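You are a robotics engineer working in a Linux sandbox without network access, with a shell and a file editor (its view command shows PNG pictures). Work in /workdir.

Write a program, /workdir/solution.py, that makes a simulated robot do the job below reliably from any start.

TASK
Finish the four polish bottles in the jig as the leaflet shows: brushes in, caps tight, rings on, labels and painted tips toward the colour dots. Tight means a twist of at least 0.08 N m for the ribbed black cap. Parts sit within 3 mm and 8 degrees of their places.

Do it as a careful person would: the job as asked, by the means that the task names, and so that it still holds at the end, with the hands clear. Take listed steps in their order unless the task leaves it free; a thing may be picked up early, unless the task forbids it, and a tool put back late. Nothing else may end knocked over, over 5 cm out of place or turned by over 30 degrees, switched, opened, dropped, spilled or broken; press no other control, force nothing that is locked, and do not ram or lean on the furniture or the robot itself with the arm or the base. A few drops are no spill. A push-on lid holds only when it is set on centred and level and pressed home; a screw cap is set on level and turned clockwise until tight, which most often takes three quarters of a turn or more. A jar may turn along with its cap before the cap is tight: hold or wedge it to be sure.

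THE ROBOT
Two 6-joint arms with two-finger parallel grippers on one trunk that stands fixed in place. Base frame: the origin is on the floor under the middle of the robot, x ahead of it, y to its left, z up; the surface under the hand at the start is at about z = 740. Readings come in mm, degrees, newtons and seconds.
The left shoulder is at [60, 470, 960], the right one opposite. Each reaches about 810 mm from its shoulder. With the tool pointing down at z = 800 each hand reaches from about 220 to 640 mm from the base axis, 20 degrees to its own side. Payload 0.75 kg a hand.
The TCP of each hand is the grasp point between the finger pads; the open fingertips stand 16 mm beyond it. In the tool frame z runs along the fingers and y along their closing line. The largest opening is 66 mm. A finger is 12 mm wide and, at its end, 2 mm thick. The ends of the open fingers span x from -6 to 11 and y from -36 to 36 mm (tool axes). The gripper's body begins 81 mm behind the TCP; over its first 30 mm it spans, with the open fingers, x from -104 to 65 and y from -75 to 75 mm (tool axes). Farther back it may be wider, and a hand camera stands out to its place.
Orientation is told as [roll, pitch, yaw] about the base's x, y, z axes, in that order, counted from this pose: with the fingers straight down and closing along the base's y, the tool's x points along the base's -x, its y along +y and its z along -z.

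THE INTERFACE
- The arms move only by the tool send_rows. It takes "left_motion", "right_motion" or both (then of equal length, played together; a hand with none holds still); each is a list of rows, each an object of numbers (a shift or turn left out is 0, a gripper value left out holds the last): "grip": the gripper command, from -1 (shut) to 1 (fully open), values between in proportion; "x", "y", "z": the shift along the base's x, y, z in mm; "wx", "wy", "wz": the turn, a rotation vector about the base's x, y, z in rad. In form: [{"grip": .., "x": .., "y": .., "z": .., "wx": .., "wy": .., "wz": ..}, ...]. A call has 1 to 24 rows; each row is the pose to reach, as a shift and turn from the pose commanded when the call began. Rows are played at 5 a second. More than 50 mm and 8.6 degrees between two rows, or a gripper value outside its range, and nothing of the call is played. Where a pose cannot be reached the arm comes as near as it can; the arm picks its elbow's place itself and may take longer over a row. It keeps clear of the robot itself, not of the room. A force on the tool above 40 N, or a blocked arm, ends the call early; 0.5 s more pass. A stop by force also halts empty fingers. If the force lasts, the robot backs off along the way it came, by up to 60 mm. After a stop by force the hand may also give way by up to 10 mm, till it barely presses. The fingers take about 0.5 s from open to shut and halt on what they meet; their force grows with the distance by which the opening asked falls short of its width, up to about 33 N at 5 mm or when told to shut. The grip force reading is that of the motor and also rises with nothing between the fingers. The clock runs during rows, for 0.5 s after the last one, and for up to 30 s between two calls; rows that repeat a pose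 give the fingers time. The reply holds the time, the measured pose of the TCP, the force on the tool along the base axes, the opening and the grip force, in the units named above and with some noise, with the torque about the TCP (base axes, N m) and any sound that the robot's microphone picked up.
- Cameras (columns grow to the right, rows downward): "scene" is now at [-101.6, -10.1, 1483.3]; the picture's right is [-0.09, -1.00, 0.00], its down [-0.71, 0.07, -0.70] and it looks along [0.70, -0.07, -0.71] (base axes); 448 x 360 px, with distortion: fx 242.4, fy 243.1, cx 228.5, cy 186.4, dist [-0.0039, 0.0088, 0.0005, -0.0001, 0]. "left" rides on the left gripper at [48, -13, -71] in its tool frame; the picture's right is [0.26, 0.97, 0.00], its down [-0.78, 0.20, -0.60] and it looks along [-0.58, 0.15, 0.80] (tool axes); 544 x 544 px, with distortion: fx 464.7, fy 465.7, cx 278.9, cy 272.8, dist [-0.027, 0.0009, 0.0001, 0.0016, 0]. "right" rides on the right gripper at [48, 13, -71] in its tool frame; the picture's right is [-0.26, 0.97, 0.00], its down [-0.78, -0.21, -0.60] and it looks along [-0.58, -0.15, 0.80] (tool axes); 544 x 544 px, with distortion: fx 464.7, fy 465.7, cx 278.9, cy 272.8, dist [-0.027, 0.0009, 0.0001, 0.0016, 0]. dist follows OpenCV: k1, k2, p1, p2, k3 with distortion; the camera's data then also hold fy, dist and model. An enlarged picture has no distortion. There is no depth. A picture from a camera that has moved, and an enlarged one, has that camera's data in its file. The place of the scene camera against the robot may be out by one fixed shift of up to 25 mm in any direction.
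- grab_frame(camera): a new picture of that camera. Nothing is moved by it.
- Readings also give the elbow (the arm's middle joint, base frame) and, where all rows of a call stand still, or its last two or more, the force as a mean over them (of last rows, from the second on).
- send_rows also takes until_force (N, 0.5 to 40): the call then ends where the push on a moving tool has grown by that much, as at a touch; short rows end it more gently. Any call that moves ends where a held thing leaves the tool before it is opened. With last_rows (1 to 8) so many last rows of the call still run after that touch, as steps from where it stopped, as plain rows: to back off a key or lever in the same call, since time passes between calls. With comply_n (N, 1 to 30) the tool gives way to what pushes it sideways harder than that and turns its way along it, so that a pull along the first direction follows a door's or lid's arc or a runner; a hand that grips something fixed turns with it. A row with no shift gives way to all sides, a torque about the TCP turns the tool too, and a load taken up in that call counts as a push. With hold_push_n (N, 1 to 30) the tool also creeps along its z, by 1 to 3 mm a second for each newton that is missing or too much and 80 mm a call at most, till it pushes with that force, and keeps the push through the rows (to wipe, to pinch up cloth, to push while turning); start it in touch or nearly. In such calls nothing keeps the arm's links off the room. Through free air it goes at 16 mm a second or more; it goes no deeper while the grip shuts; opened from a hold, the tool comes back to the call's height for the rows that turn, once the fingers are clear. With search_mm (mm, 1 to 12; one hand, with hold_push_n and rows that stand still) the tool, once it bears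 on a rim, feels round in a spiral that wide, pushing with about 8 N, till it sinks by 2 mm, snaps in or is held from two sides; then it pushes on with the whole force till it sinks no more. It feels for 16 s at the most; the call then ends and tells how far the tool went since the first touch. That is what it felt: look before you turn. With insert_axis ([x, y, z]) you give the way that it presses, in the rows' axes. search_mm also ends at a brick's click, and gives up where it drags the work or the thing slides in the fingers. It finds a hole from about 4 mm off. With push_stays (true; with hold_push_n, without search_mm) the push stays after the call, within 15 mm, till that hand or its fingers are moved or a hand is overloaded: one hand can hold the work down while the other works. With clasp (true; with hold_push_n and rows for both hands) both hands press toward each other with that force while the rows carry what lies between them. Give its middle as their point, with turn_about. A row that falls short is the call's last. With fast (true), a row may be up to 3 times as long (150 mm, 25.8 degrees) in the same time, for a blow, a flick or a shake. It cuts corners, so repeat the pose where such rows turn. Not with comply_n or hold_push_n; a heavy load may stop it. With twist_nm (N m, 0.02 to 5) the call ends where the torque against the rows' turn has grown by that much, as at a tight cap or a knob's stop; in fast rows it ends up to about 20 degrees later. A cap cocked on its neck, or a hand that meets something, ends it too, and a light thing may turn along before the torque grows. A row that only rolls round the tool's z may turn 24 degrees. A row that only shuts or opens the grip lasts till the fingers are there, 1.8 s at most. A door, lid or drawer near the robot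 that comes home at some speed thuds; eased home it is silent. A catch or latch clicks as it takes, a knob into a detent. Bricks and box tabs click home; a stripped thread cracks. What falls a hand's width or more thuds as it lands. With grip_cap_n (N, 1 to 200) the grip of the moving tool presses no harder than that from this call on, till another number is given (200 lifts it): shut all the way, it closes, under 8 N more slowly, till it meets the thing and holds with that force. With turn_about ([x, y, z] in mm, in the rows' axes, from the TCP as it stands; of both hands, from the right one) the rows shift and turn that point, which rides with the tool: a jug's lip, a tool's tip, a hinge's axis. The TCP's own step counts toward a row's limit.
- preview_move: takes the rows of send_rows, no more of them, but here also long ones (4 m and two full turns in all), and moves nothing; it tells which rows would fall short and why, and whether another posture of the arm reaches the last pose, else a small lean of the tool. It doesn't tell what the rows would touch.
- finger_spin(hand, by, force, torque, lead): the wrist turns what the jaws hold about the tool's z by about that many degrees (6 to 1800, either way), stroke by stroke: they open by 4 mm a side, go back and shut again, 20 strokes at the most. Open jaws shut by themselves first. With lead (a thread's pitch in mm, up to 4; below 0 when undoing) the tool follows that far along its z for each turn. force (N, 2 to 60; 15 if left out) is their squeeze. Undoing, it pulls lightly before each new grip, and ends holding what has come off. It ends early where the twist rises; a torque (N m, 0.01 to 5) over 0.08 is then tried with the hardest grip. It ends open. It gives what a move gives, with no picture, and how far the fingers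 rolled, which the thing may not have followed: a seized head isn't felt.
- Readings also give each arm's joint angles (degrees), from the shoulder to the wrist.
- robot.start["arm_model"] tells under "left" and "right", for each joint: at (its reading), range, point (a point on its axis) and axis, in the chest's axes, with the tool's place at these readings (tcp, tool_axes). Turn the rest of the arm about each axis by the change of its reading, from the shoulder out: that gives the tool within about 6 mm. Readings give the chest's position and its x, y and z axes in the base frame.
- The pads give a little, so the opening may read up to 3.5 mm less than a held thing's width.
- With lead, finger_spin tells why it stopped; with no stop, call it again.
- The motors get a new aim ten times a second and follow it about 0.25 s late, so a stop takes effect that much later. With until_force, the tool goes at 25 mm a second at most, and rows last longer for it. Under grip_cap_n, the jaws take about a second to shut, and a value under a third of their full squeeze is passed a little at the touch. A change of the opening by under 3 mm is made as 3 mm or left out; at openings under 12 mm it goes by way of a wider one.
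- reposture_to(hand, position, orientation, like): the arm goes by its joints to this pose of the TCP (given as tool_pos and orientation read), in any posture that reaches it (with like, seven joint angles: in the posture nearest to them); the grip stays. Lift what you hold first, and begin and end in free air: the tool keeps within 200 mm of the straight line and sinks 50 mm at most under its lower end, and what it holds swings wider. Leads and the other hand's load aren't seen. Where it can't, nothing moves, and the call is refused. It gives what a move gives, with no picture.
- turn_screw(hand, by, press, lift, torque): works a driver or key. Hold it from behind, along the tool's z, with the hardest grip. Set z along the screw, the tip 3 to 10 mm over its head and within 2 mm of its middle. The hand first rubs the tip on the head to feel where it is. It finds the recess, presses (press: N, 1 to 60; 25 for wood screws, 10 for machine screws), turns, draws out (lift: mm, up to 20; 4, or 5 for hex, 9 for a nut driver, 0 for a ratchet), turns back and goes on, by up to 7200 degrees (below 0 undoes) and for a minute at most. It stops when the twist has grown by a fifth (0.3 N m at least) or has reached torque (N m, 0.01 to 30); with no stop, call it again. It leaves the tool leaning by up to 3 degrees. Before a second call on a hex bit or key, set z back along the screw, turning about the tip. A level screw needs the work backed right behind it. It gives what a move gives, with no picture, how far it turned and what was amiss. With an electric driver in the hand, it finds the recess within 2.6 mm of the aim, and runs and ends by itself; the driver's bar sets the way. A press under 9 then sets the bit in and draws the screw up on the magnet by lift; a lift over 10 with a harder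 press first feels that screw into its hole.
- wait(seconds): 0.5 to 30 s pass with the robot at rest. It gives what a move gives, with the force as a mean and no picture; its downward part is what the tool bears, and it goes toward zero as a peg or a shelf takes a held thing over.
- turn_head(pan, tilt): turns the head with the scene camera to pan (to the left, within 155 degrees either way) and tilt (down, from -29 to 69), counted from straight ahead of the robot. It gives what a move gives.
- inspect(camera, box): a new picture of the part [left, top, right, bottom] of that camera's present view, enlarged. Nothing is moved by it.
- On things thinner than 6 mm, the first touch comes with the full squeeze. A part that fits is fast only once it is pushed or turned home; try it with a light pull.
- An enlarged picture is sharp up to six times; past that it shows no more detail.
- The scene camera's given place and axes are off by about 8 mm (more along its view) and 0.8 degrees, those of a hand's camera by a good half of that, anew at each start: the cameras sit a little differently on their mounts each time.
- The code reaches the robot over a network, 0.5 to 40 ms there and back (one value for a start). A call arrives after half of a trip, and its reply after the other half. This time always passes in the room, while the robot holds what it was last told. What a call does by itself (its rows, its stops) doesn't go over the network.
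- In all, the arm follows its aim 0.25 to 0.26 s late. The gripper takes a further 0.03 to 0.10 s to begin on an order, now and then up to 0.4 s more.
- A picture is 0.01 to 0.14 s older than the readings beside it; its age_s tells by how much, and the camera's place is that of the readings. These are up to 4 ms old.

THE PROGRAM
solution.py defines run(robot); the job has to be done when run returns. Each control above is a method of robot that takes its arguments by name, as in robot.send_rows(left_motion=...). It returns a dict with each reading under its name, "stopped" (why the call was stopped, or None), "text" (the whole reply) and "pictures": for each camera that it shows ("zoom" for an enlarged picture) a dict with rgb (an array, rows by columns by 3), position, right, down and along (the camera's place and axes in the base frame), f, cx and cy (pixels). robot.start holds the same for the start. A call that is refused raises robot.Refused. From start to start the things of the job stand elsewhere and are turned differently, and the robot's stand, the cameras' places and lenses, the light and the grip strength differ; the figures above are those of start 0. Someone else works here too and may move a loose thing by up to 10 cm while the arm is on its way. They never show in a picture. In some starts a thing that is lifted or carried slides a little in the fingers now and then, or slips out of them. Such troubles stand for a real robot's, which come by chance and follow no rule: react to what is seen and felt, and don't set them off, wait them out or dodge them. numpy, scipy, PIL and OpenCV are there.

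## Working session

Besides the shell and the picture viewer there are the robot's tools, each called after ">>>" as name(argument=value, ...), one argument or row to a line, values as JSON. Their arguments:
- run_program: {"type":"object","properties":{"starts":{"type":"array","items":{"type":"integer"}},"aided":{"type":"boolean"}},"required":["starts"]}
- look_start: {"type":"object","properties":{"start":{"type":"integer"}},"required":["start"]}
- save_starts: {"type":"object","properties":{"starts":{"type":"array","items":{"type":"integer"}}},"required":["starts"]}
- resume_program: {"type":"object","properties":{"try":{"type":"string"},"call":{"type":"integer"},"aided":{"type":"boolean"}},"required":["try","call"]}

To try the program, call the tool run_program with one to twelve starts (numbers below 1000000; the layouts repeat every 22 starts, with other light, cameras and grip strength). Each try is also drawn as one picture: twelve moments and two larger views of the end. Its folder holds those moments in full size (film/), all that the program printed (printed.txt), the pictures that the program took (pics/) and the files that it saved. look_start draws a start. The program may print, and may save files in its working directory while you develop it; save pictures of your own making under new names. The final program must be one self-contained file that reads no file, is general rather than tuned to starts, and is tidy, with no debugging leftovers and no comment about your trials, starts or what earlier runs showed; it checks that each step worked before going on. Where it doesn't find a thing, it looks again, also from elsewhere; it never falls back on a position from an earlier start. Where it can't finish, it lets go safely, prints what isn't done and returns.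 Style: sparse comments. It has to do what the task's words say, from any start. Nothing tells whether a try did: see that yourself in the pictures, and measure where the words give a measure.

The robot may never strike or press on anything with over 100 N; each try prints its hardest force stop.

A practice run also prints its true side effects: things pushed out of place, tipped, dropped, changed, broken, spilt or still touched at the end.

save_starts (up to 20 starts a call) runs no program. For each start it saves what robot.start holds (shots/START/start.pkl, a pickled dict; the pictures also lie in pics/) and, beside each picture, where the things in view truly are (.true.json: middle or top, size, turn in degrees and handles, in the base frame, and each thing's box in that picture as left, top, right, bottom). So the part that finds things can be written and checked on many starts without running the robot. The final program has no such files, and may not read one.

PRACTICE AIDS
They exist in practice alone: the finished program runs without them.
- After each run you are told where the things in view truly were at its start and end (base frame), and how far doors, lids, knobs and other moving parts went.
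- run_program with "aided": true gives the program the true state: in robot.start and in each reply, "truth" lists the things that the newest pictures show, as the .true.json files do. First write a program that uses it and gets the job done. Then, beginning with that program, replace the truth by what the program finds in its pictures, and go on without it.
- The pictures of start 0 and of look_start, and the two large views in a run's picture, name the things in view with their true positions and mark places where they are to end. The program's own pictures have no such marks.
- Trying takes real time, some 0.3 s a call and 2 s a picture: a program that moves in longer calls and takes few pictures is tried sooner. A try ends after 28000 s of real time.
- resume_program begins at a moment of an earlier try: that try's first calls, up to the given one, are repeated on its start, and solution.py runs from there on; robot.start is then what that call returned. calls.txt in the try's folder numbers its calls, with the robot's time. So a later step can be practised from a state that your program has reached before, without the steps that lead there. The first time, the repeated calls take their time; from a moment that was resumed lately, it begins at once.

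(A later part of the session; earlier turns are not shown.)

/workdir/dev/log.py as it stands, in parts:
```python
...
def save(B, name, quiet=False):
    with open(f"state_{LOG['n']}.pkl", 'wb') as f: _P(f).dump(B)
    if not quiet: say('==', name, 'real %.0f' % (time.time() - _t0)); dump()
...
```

View /workdir/m2.png

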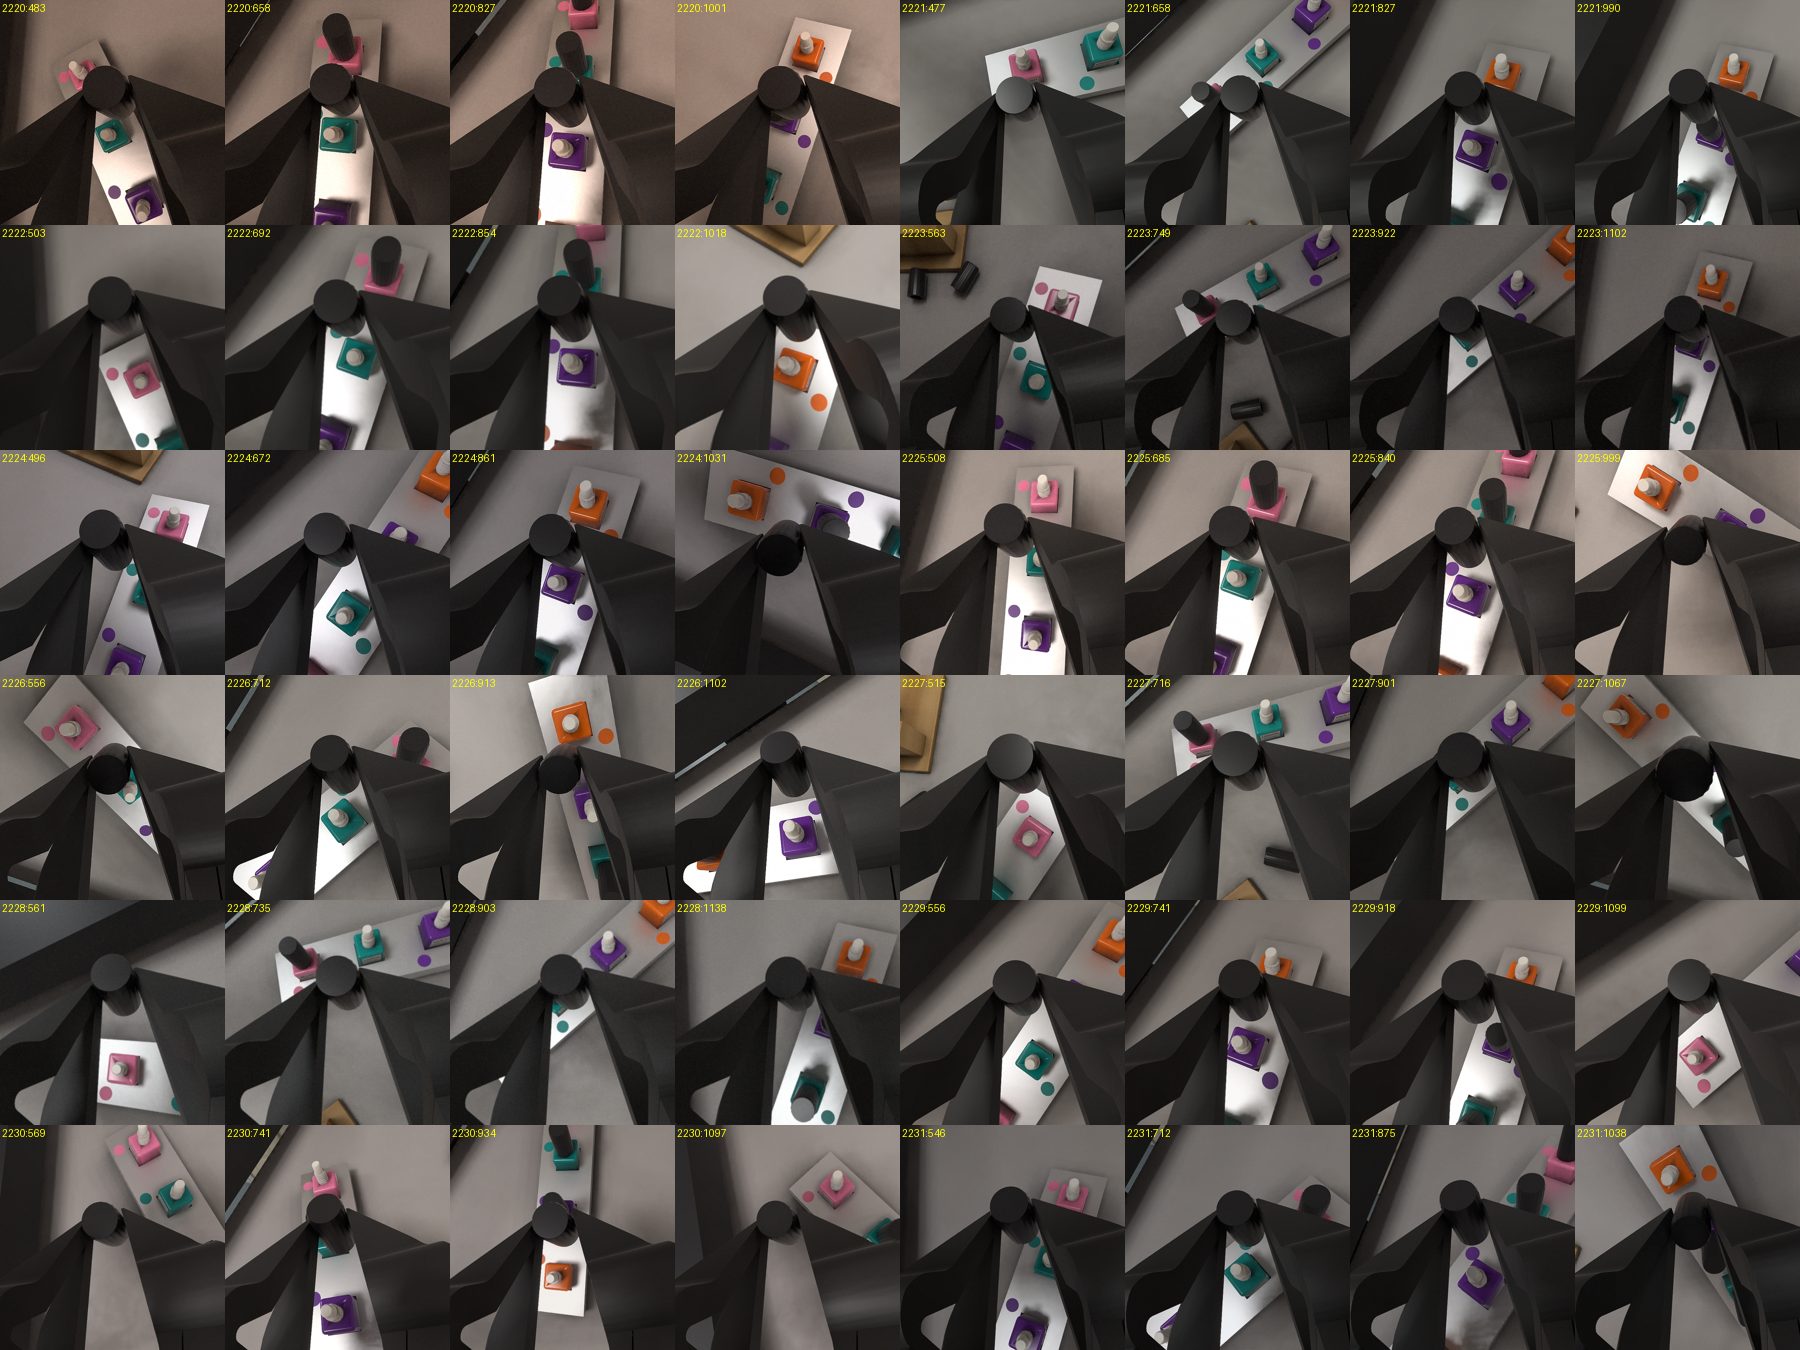

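View /workdir/m1.png

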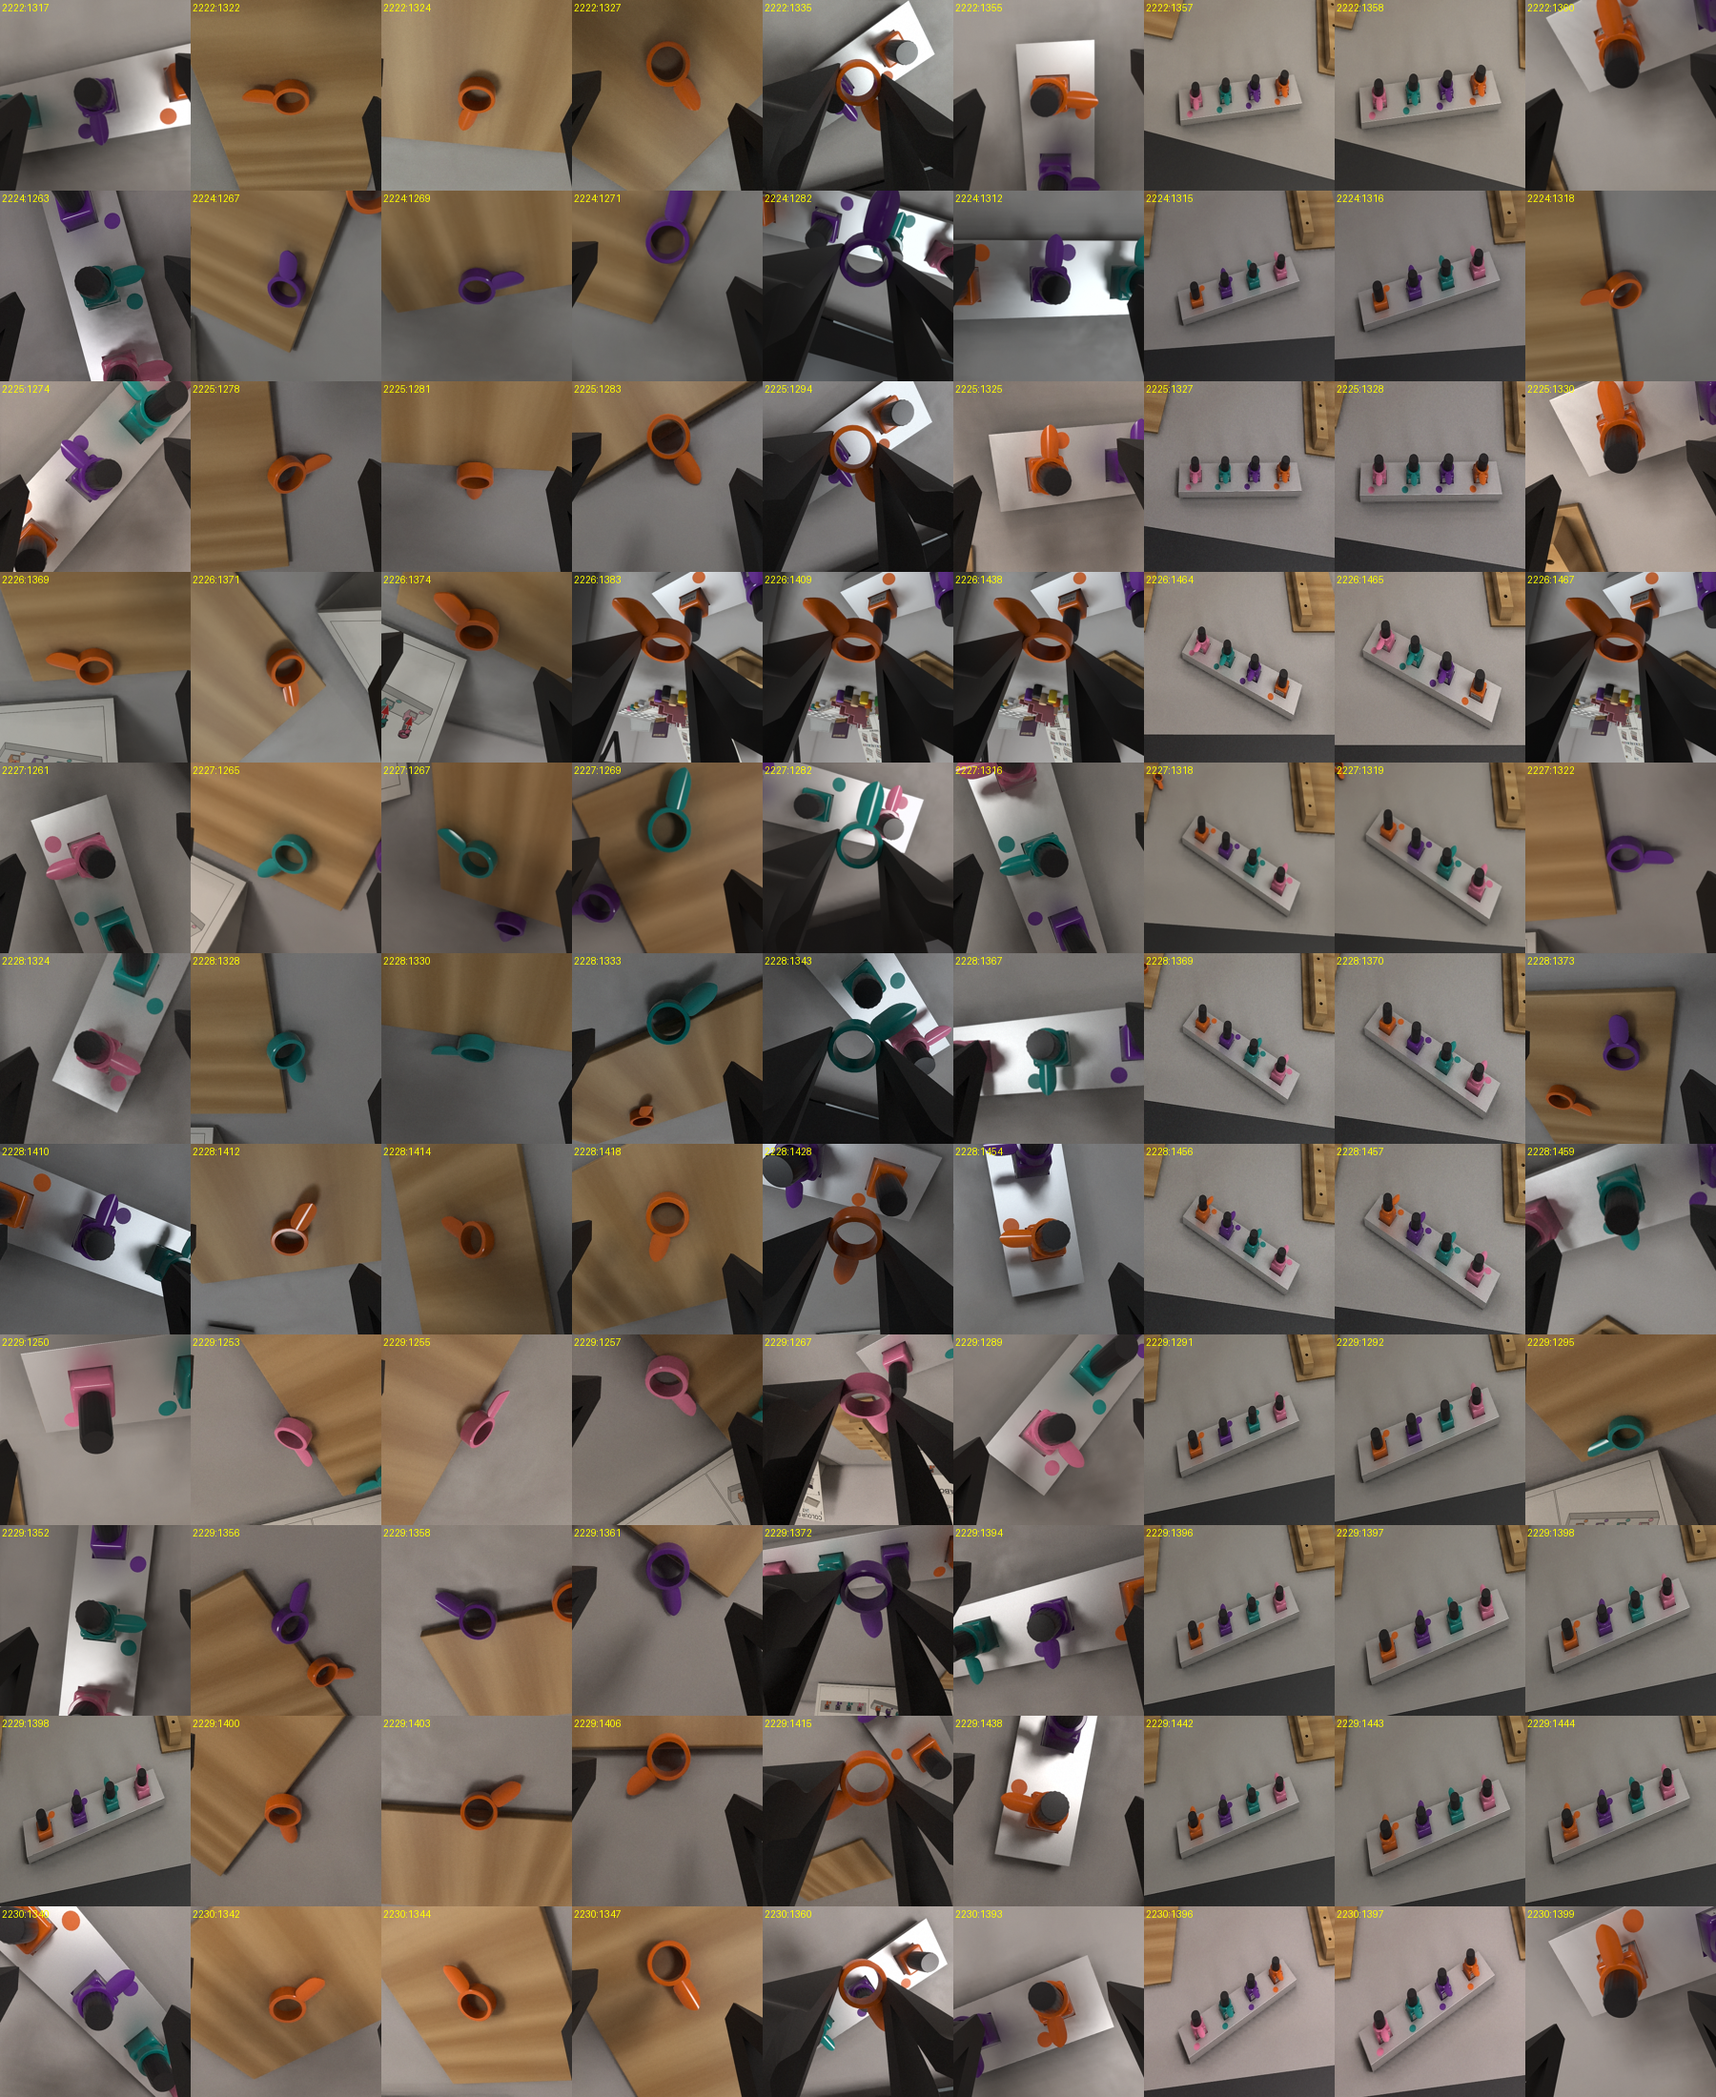

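>>> run_program(
  starts=[2232,2233,2234,2235,2236,2237,2238,2239,2240,2241],
)

```text
start 2232: the program ran to its end; ended at 2324 s after 1519 calls; force stops 0; side effects: none; picture: runs/068_start2232/film.png
truly, at the start (base frame, mm): capping jig middle [537.0, -16.0, 752.0], turned 148.0 degrees; square pink bottle middle [639.0, 297.0, 772.0], turned -146.0 degrees; pink swatch ring middle [515.0, 402.0, 747.0], turned -175.0 degrees; square teal bottle middle [454.0, 199.0, 754.0], turned -127.0 degrees; teal swatch ring middle [716.0, 375.0, 751.0], turned 164.0 degrees; square purple bottle middle [704.0, 254.0, 772.0], turned -42.0 degrees; bottle brush middle [604.0, -205.0, 778.0], turned -89.0 degrees; purple swatch ring middle [542.0, 337.0, 753.0], turned 170.0 degrees; square orange bottle middle [477.0, 344.0, 772.0], turned -84.0 degrees; bottle brush middle [670.0, -204.0, 778.0], turned -89.0 degrees; orange swatch ring middle [534.0, 235.0, 754.0], turned 143.0 degrees; ribbed black cap middle [459.0, -288.0, 758.0], turned -102.0 degrees; ribbed black cap middle [539.0, -278.0, 766.0], turned -89.0 degrees; ribbed black cap middle [605.0, -277.0, 766.0], turned -89.0 degrees; ribbed black cap middle [524.0, -239.0, 758.0], turned 11.0 degrees; bottle board middle [576.0, 310.0, 744.0], turned -90.0 degrees
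truly, at the end (base frame, mm): capping jig middle [530.0, -12.0, 752.0], turned 149.0 degrees; square pink bottle middle [621.0, -70.0, 773.0], turned 149.0 degrees; pink swatch ring middle [625.0, -60.0, 790.0], turned 151.0 degrees; square teal bottle middle [559.0, -33.0, 773.0], turned 149.0 degrees; teal swatch ring middle [563.0, -23.0, 790.0], turned 152.0 degrees; square purple bottle middle [497.0, 4.0, 773.0], turned 149.0 degrees; purple swatch ring middle [501.0, 13.0, 790.0], turned 153.0 degrees; square orange bottle middle [435.0, 40.0, 773.0], turned 149.0 degrees; orange swatch ring middle [439.0, 49.0, 790.0], turned 150.0 degrees; ribbed black cap middle [621.0, -70.0, 803.0], turned 31.0 degrees; ribbed black cap middle [559.0, -33.0, 803.0], turned -57.0 degrees; ribbed black cap middle [435.0, 40.0, 803.0], turned -90.0 degrees; ribbed black cap middle [497.0, 4.0, 803.0], turned -79.0 degrees; black powder jar middle [446.0, -490.0, 761.0], turned -90.0 degrees; purple powder jar middle [446.0, -555.0, 761.0], turned -90.0 degrees; yellow powder jar middle [511.0, -490.0, 761.0], turned -90.0 degrees
All four bottles are finished.

start 2233: the program ran to its end; ended at 2373 s after 1581 calls; force stops 0; side effects: none; picture: runs/068_start2233/film.png
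truly, at the start (base frame, mm): capping jig middle [553.0, 70.0, 752.0], turned 142.0 degrees; square pink bottle middle [609.0, 272.0, 772.0], turned -90.0 degrees; pink swatch ring middle [542.0, 348.0, 753.0], turned -90.0 degrees; square teal bottle middle [524.0, 195.0, 754.0], turned 41.0 degrees; bottle brush middle [543.0, -209.0, 778.0], turned -90.0 degrees; teal swatch ring middle [691.0, 396.0, 748.0], turned -135.0 degrees; square purple bottle middle [675.0, 272.0, 772.0], turned -90.0 degrees; bottle brush middle [609.0, -209.0, 778.0], turned -90.0 degrees; purple swatch ring middle [476.0, 348.0, 753.0], turned -90.0 degrees; square orange bottle middle [607.0, 206.0, 754.0], turned 29.0 degrees; bottle brush middle [675.0, -209.0, 778.0], turned -90.0 degrees; orange swatch ring middle [615.0, 380.0, 753.0], turned 90.0 degrees; ribbed black cap middle [416.0, -152.0, 750.0], turned 165.0 degrees; ribbed black cap middle [541.0, -147.0, 750.0], turned 118.0 degrees; ribbed black cap middle [509.0, -239.0, 758.0], turned 72.0 degrees; ribbed black cap middle [536.0, -363.0, 750.0], turned 110.0 degrees
truly, at the end (base frame, mm): capping jig middle [542.0, 79.0, 752.0], turned 141.0 degrees; square pink bottle middle [623.0, 8.0, 773.0], turned 141.0 degrees; pink swatch ring middle [629.0, 16.0, 790.0], turned 141.0 degrees; square teal bottle middle [568.0, 53.0, 773.0], turned 141.0 degrees; teal swatch ring middle [573.0, 61.0, 790.0], turned 141.0 degrees; square purple bottle middle [512.0, 98.0, 773.0], turned 141.0 degrees; purple swatch ring middle [519.0, 106.0, 790.0], turned 141.0 degrees; square orange bottle middle [457.0, 144.0, 773.0], turned 141.0 degrees; orange swatch ring middle [463.0, 152.0, 790.0], turned 144.0 degrees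; ribbed black cap middle [623.0, 8.0, 803.0], turned -44.0 degrees; ribbed black cap middle [457.0, 144.0, 803.0], turned 37.0 degrees; ribbed black cap middle [512.0, 98.0, 803.0], turned -54.0 degrees; ribbed black cap middle [568.0, 53.0, 803.0], turned -99.0 degrees; black powder jar middle [446.0, -490.0, 761.0], turned -90.0 degrees; purple powder jar middle [446.0, -555.0, 761.0], turned -90.0 degrees; yellow powder jar middle [511.0, -490.0, 761.0], turned -90.0 degrees
All four bottles are finished.

start 2234: the program ran to its end; ended at 2459 s after 1610 calls; force stops 0; side effects: none; picture: runs/068_start2234/film.png
truly, at the start (base frame, mm): capping jig middle [552.0, 1.0, 752.0], turned 83.0 degrees; square pink bottle middle [609.0, 272.0, 772.0], turned -90.0 degrees; bottle brush middle [477.0, -209.0, 778.0], turned -90.0 degrees; pink swatch ring middle [542.0, 348.0, 753.0], turned -90.0 degrees; square teal bottle middle [599.0, 192.0, 754.0], turned 112.0 degrees; bottle brush middle [543.0, -209.0, 778.0], turned -90.0 degrees; teal swatch ring middle [674.0, 360.0, 753.0], turned -99.0 degrees; square purple bottle middle [619.0, 423.0, 754.0], turned -116.0 degrees; bottle brush middle [609.0, -209.0, 778.0], turned -90.0 degrees; purple swatch ring middle [476.0, 348.0, 753.0], turned -90.0 degrees; square orange bottle middle [675.0, 259.0, 772.0], turned -25.0 degrees; bottle brush middle [675.0, -209.0, 778.0], turned -90.0 degrees; orange swatch ring middle [608.0, 348.0, 753.0], turned -90.0 degrees; ribbed black cap middle [477.0, -281.0, 766.0], turned -90.0 degrees; ribbed black cap middle [432.0, -308.0, 755.0], turned -145.0 degrees; ribbed black cap middle [549.0, -334.0, 750.0], turned -94.0 degrees
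truly, at the end (base frame, mm): capping jig middle [550.0, 19.0, 752.0], turned 83.0 degrees; square pink bottle middle [534.0, -87.0, 773.0], turned 83.0 degrees; pink swatch ring middle [544.0, -87.0, 790.0], turned 86.0 degrees; square teal bottle middle [542.0, -16.0, 773.0], turned 83.0 degrees; teal swatch ring middle [552.0, -18.0, 790.0], turned 80.0 degrees; square purple bottle middle [550.0, 55.0, 773.0], turned 83.0 degrees; purple swatch ring middle [560.0, 53.0, 790.0], turned 83.0 degrees; square orange bottle middle [559.0, 126.0, 773.0], turned 83.0 degrees; orange swatch ring middle [569.0, 125.0, 790.0], turned 83.0 degrees; ribbed black cap middle [542.0, -16.0, 803.0], turned 50.0 degrees; ribbed black cap middle [534.0, -87.0, 803.0], turned -1.0 degrees; ribbed black cap middle [550.0, 55.0, 803.0], turned -112.0 degrees; ribbed black cap middle [559.0, 126.0, 803.0], turned -82.0 degrees; black powder jar middle [446.0, -490.0, 761.0], turned -90.0 degrees; purple powder jar middle [446.0, -555.0, 761.0], turned -90.0 degrees; yellow powder jar middle [511.0, -490.0, 761.0], turned -90.0 degrees
All four bottles are finished.

start 2235: the program ran to its end; ended at 2679 s after 1799 calls; force stops 0; side effects: none; picture: runs/068_start2235/film.png
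truly, at the start (base frame, mm): capping jig middle [524.0, 127.0, 752.0], turned -9.0 degrees; square pink bottle middle [584.0, 202.0, 754.0], turned 125.0 degrees; pink swatch ring middle [542.0, 348.0, 753.0], turned -90.0 degrees; square teal bottle middle [538.0, 288.0, 772.0], turned 167.0 degrees; bottle brush middle [543.0, -209.0, 778.0], turned -90.0 degrees; teal swatch ring middle [717.0, 377.0, 751.0], turned 170.0 degrees; square purple bottle middle [682.0, 202.0, 754.0], turned -84.0 degrees; bottle brush middle [609.0, -209.0, 778.0], turned -90.0 degrees; purple swatch ring middle [645.0, 363.0, 753.0], turned -40.0 degrees; square orange bottle middle [499.0, 219.0, 768.0], turned 140.0 degrees; bottle brush middle [675.0, -209.0, 778.0], turned -90.0 degrees; orange swatch ring middle [569.0, 396.0, 750.0], turned -89.0 degrees; ribbed black cap middle [477.0, -79.0, 750.0], turned 69.0 degrees; ribbed black cap middle [523.0, -243.0, 758.0], turned 173.0 degrees; ribbed black cap middle [509.0, -295.0, 758.0], turned 45.0 degrees; ribbed black cap middle [675.0, -281.0, 766.0], turned -90.0 degrees
truly, at the end (base frame, mm): capping jig middle [526.0, 125.0, 752.0], turned -6.0 degrees; square pink bottle middle [419.0, 140.0, 773.0], turned -6.0 degrees; pink swatch ring middle [419.0, 128.0, 790.0], turned -5.0 degrees; square teal bottle middle [490.0, 132.0, 773.0], turned -6.0 degrees; teal swatch ring middle [490.0, 121.0, 790.0], turned -6.0 degrees; square purple bottle middle [563.0, 124.0, 773.0], turned -6.0 degrees; purple swatch ring middle [563.0, 113.0, 790.0], turned -5.0 degrees; square orange bottle middle [633.0, 117.0, 773.0], turned -6.0 degrees; orange swatch ring middle [632.0, 106.0, 790.0], turned -6.0 degrees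; ribbed black cap middle [563.0, 124.0, 803.0], turned 70.0 degrees; ribbed black cap middle [490.0, 132.0, 803.0], turned -127.0 degrees; ribbed black cap middle [419.0, 140.0, 803.0], turned -97.0 degrees; ribbed black cap middle [633.0, 117.0, 803.0], turned -116.0 degrees; black powder jar middle [446.0, -490.0, 761.0], turned -90.0 degrees; purple powder jar middle [446.0, -555.0, 761.0], turned -90.0 degrees; yellow powder jar middle [511.0, -490.0, 761.0], turned -90.0 degrees
All four bottles are finished.

start 2236: the program ran to its end; ended at 2361 s after 1544 calls; force stops 0; side effects: none; picture: runs/068_start2236/film.png
truly, at the start (base frame, mm): capping jig middle [528.0, -9.0, 752.0], turned 99.0 degrees; square pink bottle middle [609.0, 272.0, 772.0], turned -90.0 degrees; bottle brush middle [477.0, -209.0, 778.0], turned -90.0 degrees; pink swatch ring middle [542.0, 348.0, 753.0], turned -90.0 degrees; square teal bottle middle [582.0, 197.0, 754.0], turned -173.0 degrees; bottle brush middle [543.0, -209.0, 778.0], turned -90.0 degrees; teal swatch ring middle [674.0, 348.0, 753.0], turned -90.0 degrees; square purple bottle middle [706.0, 198.0, 754.0], turned 117.0 degrees; bottle brush middle [609.0, -209.0, 778.0], turned -90.0 degrees; purple swatch ring middle [476.0, 348.0, 753.0], turned -90.0 degrees; square orange bottle middle [523.0, 283.0, 772.0], turned -179.0 degrees; bottle brush middle [675.0, -209.0, 778.0], turned -90.0 degrees; orange swatch ring middle [608.0, 348.0, 753.0], turned -90.0 degrees; ribbed black cap middle [473.0, -330.0, 754.0], turned -16.0 degrees; ribbed black cap middle [524.0, -274.0, 758.0], turned 37.0 degrees; ribbed black cap middle [609.0, -281.0, 766.0], turned -90.0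 degrees
truly, at the end (base frame, mm): capping jig middle [528.0, 3.0, 752.0], turned 95.0 degrees; square pink bottle middle [534.0, -104.0, 773.0], turned 95.0 degrees; pink swatch ring middle [544.0, -102.0, 790.0], turned 96.0 degrees; square teal bottle middle [527.0, -32.0, 773.0], turned 95.0 degrees; teal swatch ring middle [537.0, -30.0, 790.0], turned 94.0 degrees; square purple bottle middle [521.0, 40.0, 773.0], turned 95.0 degrees; purple swatch ring middle [531.0, 40.0, 790.0], turned 92.0 degrees; square orange bottle middle [515.0, 111.0, 773.0], turned 95.0 degrees; orange swatch ring middle [524.0, 112.0, 790.0], turned 95.0 degrees; ribbed black cap middle [515.0, 111.0, 803.0], turned -55.0 degrees; ribbed black cap middle [534.0, -104.0, 803.0], turned 104.0 degrees; ribbed black cap middle [527.0, -32.0, 803.0], turned -56.0 degrees; ribbed black cap middle [521.0, 40.0, 803.0], turned -88.0 degrees; black powder jar middle [446.0, -490.0, 761.0], turned -90.0 degrees; purple powder jar middle [446.0, -555.0, 761.0], turned -90.0 degrees; yellow powder jar middle [511.0, -490.0, 761.0], turned -90.0 degrees
All four bottles are finished.

start 2237: the program ran to its end; ended at 2942 s after 1981 calls; force stops 0; side effects: none; picture: runs/068_start2237/film.png
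truly, at the start (base frame, mm): capping jig middle [532.0, 67.0, 752.0], turned 42.0 degrees; square pink bottle middle [649.0, 202.0, 754.0], turned -71.0 degrees; bottle brush middle [477.0, -209.0, 778.0], turned -90.0 degrees; pink swatch ring middle [542.0, 348.0, 753.0], turned -90.0 degrees; square teal bottle middle [493.0, 257.0, 772.0], turned -142.0 degrees; bottle brush middle [543.0, -209.0, 778.0], turned -90.0 degrees; teal swatch ring middle [668.0, 397.0, 748.0], turned 177.0 degrees; square purple bottle middle [703.0, 288.0, 772.0], turned -120.0 degrees; bottle brush middle [609.0, -209.0, 778.0], turned -90.0 degrees; purple swatch ring middle [477.0, 343.0, 753.0], turned 26.0 degrees; square orange bottle middle [563.0, 263.0, 772.0], turned 79.0 degrees; bottle brush middle [675.0, -209.0, 778.0], turned -90.0 degrees; orange swatch ring middle [625.0, 326.0, 753.0], turned -17.0 degrees; ribbed black cap middle [434.0, -180.0, 756.0], turned 140.0 degrees; ribbed black cap middle [550.0, -302.0, 758.0], turned 94.0 degrees; ribbed black cap middle [501.0, -279.0, 758.0], turned 46.0 degrees
truly, at the end (base frame, mm): capping jig middle [518.0, 67.0, 752.0], turned 45.0 degrees; square pink bottle middle [439.0, -6.0, 773.0], turned 45.0 degrees; pink swatch ring middle [446.0, -14.0, 790.0], turned 41.0 degrees; square teal bottle middle [490.0, 44.0, 773.0], turned 45.0 degrees; teal swatch ring middle [497.0, 37.0, 790.0], turned 44.0 degrees; square purple bottle middle [541.0, 94.0, 773.0], turned 45.0 degrees; purple swatch ring middle [546.0, 89.0, 826.0], turned 43.0 degrees; square orange bottle middle [592.0, 145.0, 773.0], turned 45.0 degrees; orange swatch ring middle [599.0, 137.0, 790.0], turned 44.0 degrees; ribbed black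 cap middle [439.0, -6.0, 803.0], turned 44.0 degrees; ribbed black cap middle [592.0, 145.0, 803.0], turned -180.0 degrees; ribbed black cap middle [490.0, 44.0, 803.0], turned -35.0 degrees; ribbed black cap middle [541.0, 94.0, 803.0], turned -60.0 degrees; black powder jar middle [446.0, -490.0, 761.0], turned -90.0 degrees; purple powder jar middle [446.0, -555.0, 761.0], turned -90.0 degrees; yellow powder jar middle [511.0, -490.0, 761.0], turned -90.0 degrees
Not done (the ring is not where it was seen): ring of the purple place.

start 2238: the program ran to its end; ended at 2241 s after 1529 calls; force stops 0; side effects: none; picture: runs/068_start2238/film.png
truly, at the start (base frame, mm): capping jig middle [547.0, -53.0, 752.0], turned -168.0 degrees; square pink bottle middle [606.0, 262.0, 772.0], turned -65.0 degrees; pink swatch ring middle [542.0, 348.0, 753.0], turned -90.0 degrees; square teal bottle middle [496.0, 250.0, 772.0], turned -130.0 degrees; teal swatch ring middle [723.0, 341.0, 748.0], turned 55.0 degrees; square purple bottle middle [675.0, 272.0, 772.0], turned -90.0 degrees; bottle brush middle [609.0, -209.0, 778.0], turned -90.0 degrees; purple swatch ring middle [476.0, 348.0, 753.0], turned -90.0 degrees; square orange bottle middle [543.0, 272.0, 772.0], turned -90.0 degrees; bottle brush middle [675.0, -209.0, 778.0], turned -90.0 degrees; orange swatch ring middle [628.0, 363.0, 753.0], turned -39.0 degrees; ribbed black cap middle [418.0, -286.0, 750.0], turned 171.0 degrees; ribbed black cap middle [523.0, -376.0, 750.0], turned 90.0 degrees; ribbed black cap middle [469.0, -368.0, 750.0], turned 73.0 degrees; brush board middle [576.0, -245.0, 765.0], turned -90.0 degrees; bottle board middle [576.0, 310.0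, 744.0], turned -90.0 degrees
truly, at the end (base frame, mm): capping jig middle [554.0, -61.0, 752.0], turned -159.0 degrees; square pink bottle middle [655.0, -26.0, 773.0], turned -159.0 degrees; pink swatch ring middle [650.0, -16.0, 790.0], turned -158.0 degrees; square teal bottle middle [588.0, -51.0, 773.0], turned -159.0 degrees; teal swatch ring middle [583.0, -41.0, 790.0], turned -157.0 degrees; square purple bottle middle [520.0, -77.0, 773.0], turned -159.0 degrees; purple swatch ring middle [516.0, -67.0, 790.0], turned -161.0 degrees; square orange bottle middle [453.0, -102.0, 773.0], turned -159.0 degrees; orange swatch ring middle [449.0, -92.0, 790.0], turned -161.0 degrees; ribbed black cap middle [655.0, -26.0, 803.0], turned -100.0 degrees; ribbed black cap middle [520.0, -77.0, 803.0], turned -174.0 degrees; ribbed black cap middle [588.0, -51.0, 803.0], turned -14.0 degrees; ribbed black cap middle [453.0, -102.0, 803.0], turned 113.0 degrees; black powder jar middle [446.0, -490.0, 761.0], turned -90.0 degrees; purple powder jar middle [446.0, -555.0, 761.0], turned -90.0 degrees; yellow powder jar middle [511.0, -490.0, 761.0], turned -90.0 degrees
All four bottles are finished.

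start 2239: the program ran to its end; ended at 2552 s after 1675 calls; force stops 0; side effects: none; picture: runs/068_start2239/film.png
truly, at the start (base frame, mm): capping jig middle [567.0, 20.0, 752.0], turned 147.0 degrees; square pink bottle middle [670.0, 274.0, 772.0], turned -5.0 degrees; bottle brush middle [477.0, -209.0, 778.0], turned -90.0 degrees; pink swatch ring middle [590.0, 391.0, 751.0], turned -93.0 degrees; square teal bottle middle [610.0, 263.0, 772.0], turned -131.0 degrees; bottle brush middle [543.0, -209.0, 778.0], turned -90.0 degrees; teal swatch ring middle [707.0, 363.0, 756.0], turned -80.0 degrees; square purple bottle middle [561.0, 199.0, 754.0], turned -174.0 degrees; bottle brush middle [609.0, -209.0, 778.0], turned -90.0 degrees; purple swatch ring middle [525.0, 323.0, 753.0], turned 109.0 degrees; square orange bottle middle [502.0, 241.0, 772.0], turned -173.0 degrees; bottle brush middle [675.0, -209.0, 778.0], turned -90.0 degrees; orange swatch ring middle [608.0, 348.0, 753.0], turned -90.0 degrees; ribbed black cap middle [458.0, -292.0, 758.0], turned 135.0 degrees; ribbed black cap middle [508.0, -178.0, 758.0], turned -66.0 degrees; ribbed black cap middle [609.0, -281.0, 766.0], turned -90.0 degrees
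truly, at the end (base frame, mm): capping jig middle [564.0, 20.0, 752.0], turned 145.0 degrees; square pink bottle middle [651.0, -44.0, 773.0], turned 145.0 degrees; pink swatch ring middle [656.0, -35.0, 790.0], turned 145.0 degrees; square teal bottle middle [592.0, -3.0, 773.0], turned 145.0 degrees; teal swatch ring middle [596.0, 7.0, 790.0], turned 147.0 degrees; square purple bottle middle [533.0, 39.0, 773.0], turned 145.0 degrees; purple swatch ring middle [538.0, 48.0, 790.0], turned 145.0 degrees; square orange bottle middle [474.0, 80.0, 773.0], turned 145.0 degrees; orange swatch ring middle [479.0, 89.0, 790.0], turned 147.0 degrees; ribbed black cap middle [651.0, -44.0, 803.0], turned 175.0 degrees; ribbed black cap middle [592.0, -3.0, 803.0], turned 117.0 degrees; ribbed black cap middle [533.0, 39.0, 803.0], turned -5.0 degrees; ribbed black cap middle [474.0, 80.0, 803.0], turned 57.0 degrees; black powder jar middle [446.0, -490.0, 761.0], turned -90.0 degrees; purple powder jar middle [446.0, -555.0, 761.0], turned -90.0 degrees; yellow powder jar middle [511.0, -490.0, 761.0], turned -90.0 degrees
All four bottles are finished.

start 2240: the program ran to its end; ended at 2642 s after 1737 calls; force stops 0; side effects: none; picture: runs/068_start2240/film.png
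truly, at the start (base frame, mm): capping jig middle [593.0, 189.0, 752.0], turned 2.0 degrees; square pink bottle middle [630.0, 441.0, 768.0], turned 135.0 degrees; bottle brush middle [527.0, -159.0, 778.0], turned -90.0 degrees; pink swatch ring middle [551.0, 429.0, 750.0], turned 93.0 degrees; square teal bottle middle [608.0, 334.0, 772.0], turned -121.0 degrees; bottle brush middle [593.0, -159.0, 778.0], turned -90.0 degrees; teal swatch ring middle [659.0, 356.0, 753.0], turned 3.0 degrees; square purple bottle middle [734.0, 281.0, 772.0], turned -21.0 degrees; bottle brush middle [659.0, -159.0, 778.0], turned -90.0 degrees; purple swatch ring middle [530.0, 382.0, 753.0], turned -87.0 degrees; square orange bottle middle [625.0, 277.0, 772.0], turned 97.0 degrees; bottle brush middle [725.0, -159.0, 778.0], turned -90.0 degrees; orange swatch ring middle [530.0, 329.0, 753.0], turned -65.0 degrees; ribbed black cap middle [518.0, -121.0, 757.0], turned 118.0 degrees; ribbed black cap middle [564.0, -251.0, 758.0], turned 156.0 degrees; ribbed black cap middle [465.0, -244.0, 750.0], turned -159.0 degrees
truly, at the end (base frame, mm): capping jig middle [588.0, 205.0, 752.0], turned 6.0 degrees; square pink bottle middle [480.0, 195.0, 773.0], turned 6.0 degrees; pink swatch ring middle [480.0, 184.0, 790.0], turned 7.0 degrees; square teal bottle middle [551.0, 203.0, 773.0], turned 6.0 degrees; teal swatch ring middle [552.0, 192.0, 790.0], turned 6.0 degrees; square purple bottle middle [623.0, 211.0, 773.0], turned 6.0 degrees; purple swatch ring middle [623.0, 200.0, 790.0], turned 4.0 degrees; square orange bottle middle [695.0, 219.0, 773.0], turned 6.0 degrees; orange swatch ring middle [696.0, 208.0, 790.0], turned 6.0 degrees; ribbed black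 cap middle [695.0, 219.0, 803.0], turned -124.0 degrees; ribbed black cap middle [551.0, 203.0, 803.0], turned -101.0 degrees; ribbed black cap middle [480.0, 195.0, 803.0], turned 37.0 degrees; ribbed black cap middle [623.0, 211.0, 803.0], turned -95.0 degrees; black powder jar middle [496.0, -440.0, 761.0], turned -90.0 degrees; purple powder jar middle [496.0, -505.0, 761.0], turned -90.0 degrees; yellow powder jar middle [561.0, -440.0, 761.0], turned -90.0 degrees
All four bottles are finished.

start 2241: the program ran to its end; ended at 2497 s after 1652 calls; force stops 0; side effects: none; picture: runs/068_start2241/film.png
truly, at the start (base frame, mm): capping jig middle [541.0, 1.0, 752.0], turned 71.0 degrees; square pink bottle middle [598.0, 199.0, 754.0], turned 97.0 degrees; bottle brush middle [477.0, -209.0, 778.0], turned -90.0 degrees; pink swatch ring middle [545.0, 367.0, 753.0], turned -152.0 degrees; square teal bottle middle [626.0, 445.0, 754.0], turned -11.0 degrees; bottle brush middle [543.0, -209.0, 778.0], turned -90.0 degrees; teal swatch ring middle [674.0, 348.0, 753.0], turned -90.0 degrees; square purple bottle middle [675.0, 272.0, 772.0], turned -90.0 degrees; bottle brush middle [609.0, -209.0, 778.0], turned -90.0 degrees; purple swatch ring middle [476.0, 348.0, 753.0], turned -90.0 degrees; square orange bottle middle [543.0, 272.0, 772.0], turned -90.0 degrees; bottle brush middle [675.0, -209.0, 778.0], turned -90.0 degrees; orange swatch ring middle [604.0, 331.0, 753.0], turned -180.0 degrees; ribbed black cap middle [499.0, -306.0, 758.0], turned 36.0 degrees; ribbed black cap middle [477.0, -176.0, 758.0], turned 16.0 degrees; ribbed black cap middle [550.0, -265.0, 758.0], turned 60.0 degrees
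truly, at the end (base frame, mm): capping jig middle [540.0, -3.0, 752.0], turned 69.0 degrees; square pink bottle middle [497.0, -102.0, 773.0], turned 69.0 degrees; pink swatch ring middle [507.0, -104.0, 790.0], turned 70.0 degrees; square teal bottle middle [524.0, -35.0, 773.0], turned 68.0 degrees; teal swatch ring middle [533.0, -38.0, 790.0], turned 68.0 degrees; square purple bottle middle [550.0, 32.0, 773.0], turned 69.0 degrees; purple swatch ring middle [559.0, 28.0, 790.0], turned 68.0 degrees; square orange bottle middle [576.0, 98.0, 773.0], turned 69.0 degrees; orange swatch ring middle [587.0, 94.0, 790.0], turned 70.0 degrees; ribbed black cap middle [524.0, -35.0, 803.0], turned -37.0 degrees; ribbed black cap middle [550.0, 32.0, 803.0], turned 54.0 degrees; ribbed black cap middle [576.0, 98.0, 803.0], turned -97.0 degrees; ribbed black cap middle [497.0, -102.0, 803.0], turned 40.0 degrees; black powder jar middle [446.0, -490.0, 761.0], turned -90.0 degrees; purple powder jar middle [446.0, -555.0, 761.0], turned -90.0 degrees; yellow powder jar middle [511.0, -490.0, 761.0], turned -90.0 degrees
All four bottles are finished.
```

```bash
cd /workdir && python3 - <<'E'
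import glob,os
from PIL import Image, ImageDraw
d='runs/068_start2237'
fs=sorted(glob.glob(d+'/pics/*_zoom.png'),key=lambda f:int(os.path.basename(f).split('_')[0]))
ns=[int(os.path.basename(f).split('_')[0]) for f in fs]
print(len(ns),ns)
sel=[(n,f) for n,f in zip(ns,fs) if n>1250][:63]
S=200
out=Image.new('RGB',(S*9,S*7)); dr=ImageDraw.Draw(out)
for k,(n,f) in enumerate(sel):
    x,y=S*(k%9),S*(k//9)
    out.paste(Image.open(f).resize((S,S)),(x,y)); dr.text((x+2,y+2),str(n),fill='yellow')
out.save('m1.png')
E
```

```text
380 [4, 5, 9, 11, 15, 18, 25, 27, 31, 39, 43, 44, 45, 46, 47, 48, 49, 53, 68, 69, 72, 94, 95, 98, 113, 114, 116, 118, 121, 124, 128, 130, 132, 136, 138, 151, 164, 167, 170, 172, 174, 185, 198, 208, 218, 240, 245, 248, 250, 253, 263, 276, 297, 303, 306, 308, 318, 330, 339, 358, 360, 362, 365, 367, 378, 398, 401, 403, 405, 413, 433, 435, 437, 439, 443, 452, 474, 476, 479, 482, 490, 507, 529, 533, 535, 537, 547, 570, 574, 584, 603, 728, 730, 733, 737, 747, 760, 769, 802, 917, 919, 921, 924, 934, 945, 955, 988, 1108, 1112, 1114, 1116, 1126, 1148, 1274, 1277, 1279, 1281, 1291, 1323, 1327, 1331, 1334, 1345, 1372, 1374, 1375, 1378, 1380, 1382, 1392, 1423, 1425, 1427, 1429, 1430, 1431, 1432, 1433, 1434, 1435, 1436, 1437, 1438, 1439, 1440, 1442, 1444, 1445, 1448, 1450, 1452, 1455, 1456, 1457, 1458, 1459, 1460, 1461, 1464, 1466, 1471, 1472, 1474, 1476, 1478, 1480, 1481, 1482, 1483, 1484, 1485, 1486, 1487, 1488, 1489, 1490, 1491, 1493, 1495, 1496, 1498, 1501, 1503, 1512, 1539, 1560, 1563, 1576, 1578, 1579, 1580, 1581, 1582, 1583, 1584, 1585, 1586, 1587, 1588, 1589, 1591, 1593, 1595, 1598, 1600, 1602, 1603, 1604, 1605, 1606, 1607, 1608, 1609, 1610, 1611, 1612, 1613, 1614, 1615, 1617, 1620, 1623, 1625, 1627, 1628, 1629, 1630, 1631, 1632, 1633, 1634, 1635, 1636, 1637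, 1638, 1639, 1640, 1642, 1645, 1647, 1649, 1651, 1653, 1656, 1657, 1658, 1659, 1660, 1661, 1662, 1663, 1664, 1665, 1666, 1667, 1668, 1669, 1671, 1673, 1675, 1677, 1679, 1681, 1684, 1686, 1688, 1689, 1690, 1691, 1692, 1693, 1694, 1695, 1696, 1697, 1698, 1699, 1700, 1701, 1703, 1705, 1708, 1710, 1713, 1714, 1715, 1716, 1717, 1718, 1719, 1720, 1721, 1722, 1723, 1724, 1725, 1726, 1728, 1731, 1733, 1735, 1737, 1740, 1743, 1747, 1748, 1749, 1750, 1751, 1752, 1754, 1756, 1759, 1760, 1761, 1762, 1763, 1764, 1765, 1766, 1767, 1768, 1769, 1770, 1771, 1772, 1774, 1776, 1778, 1781, 1784, 1787, 1788, 1789, 1790, 1791, 1792, 1793, 1794, 1795, 1796, 1797, 1798, 1799, 1800, 1802, 1805, 1808, 1810, 1812, 1813, 1814, 1815, 1816, 1817, 1818, 1821, 1886, 1887, 1889, 1891, 1895, 1899, 1933, 1934, 1937, 1939, 1943, 1948, 2016, 2017, 2019, 2021, 2023, 2027, 2043, 2044, 2047, 2051, 2053]
```

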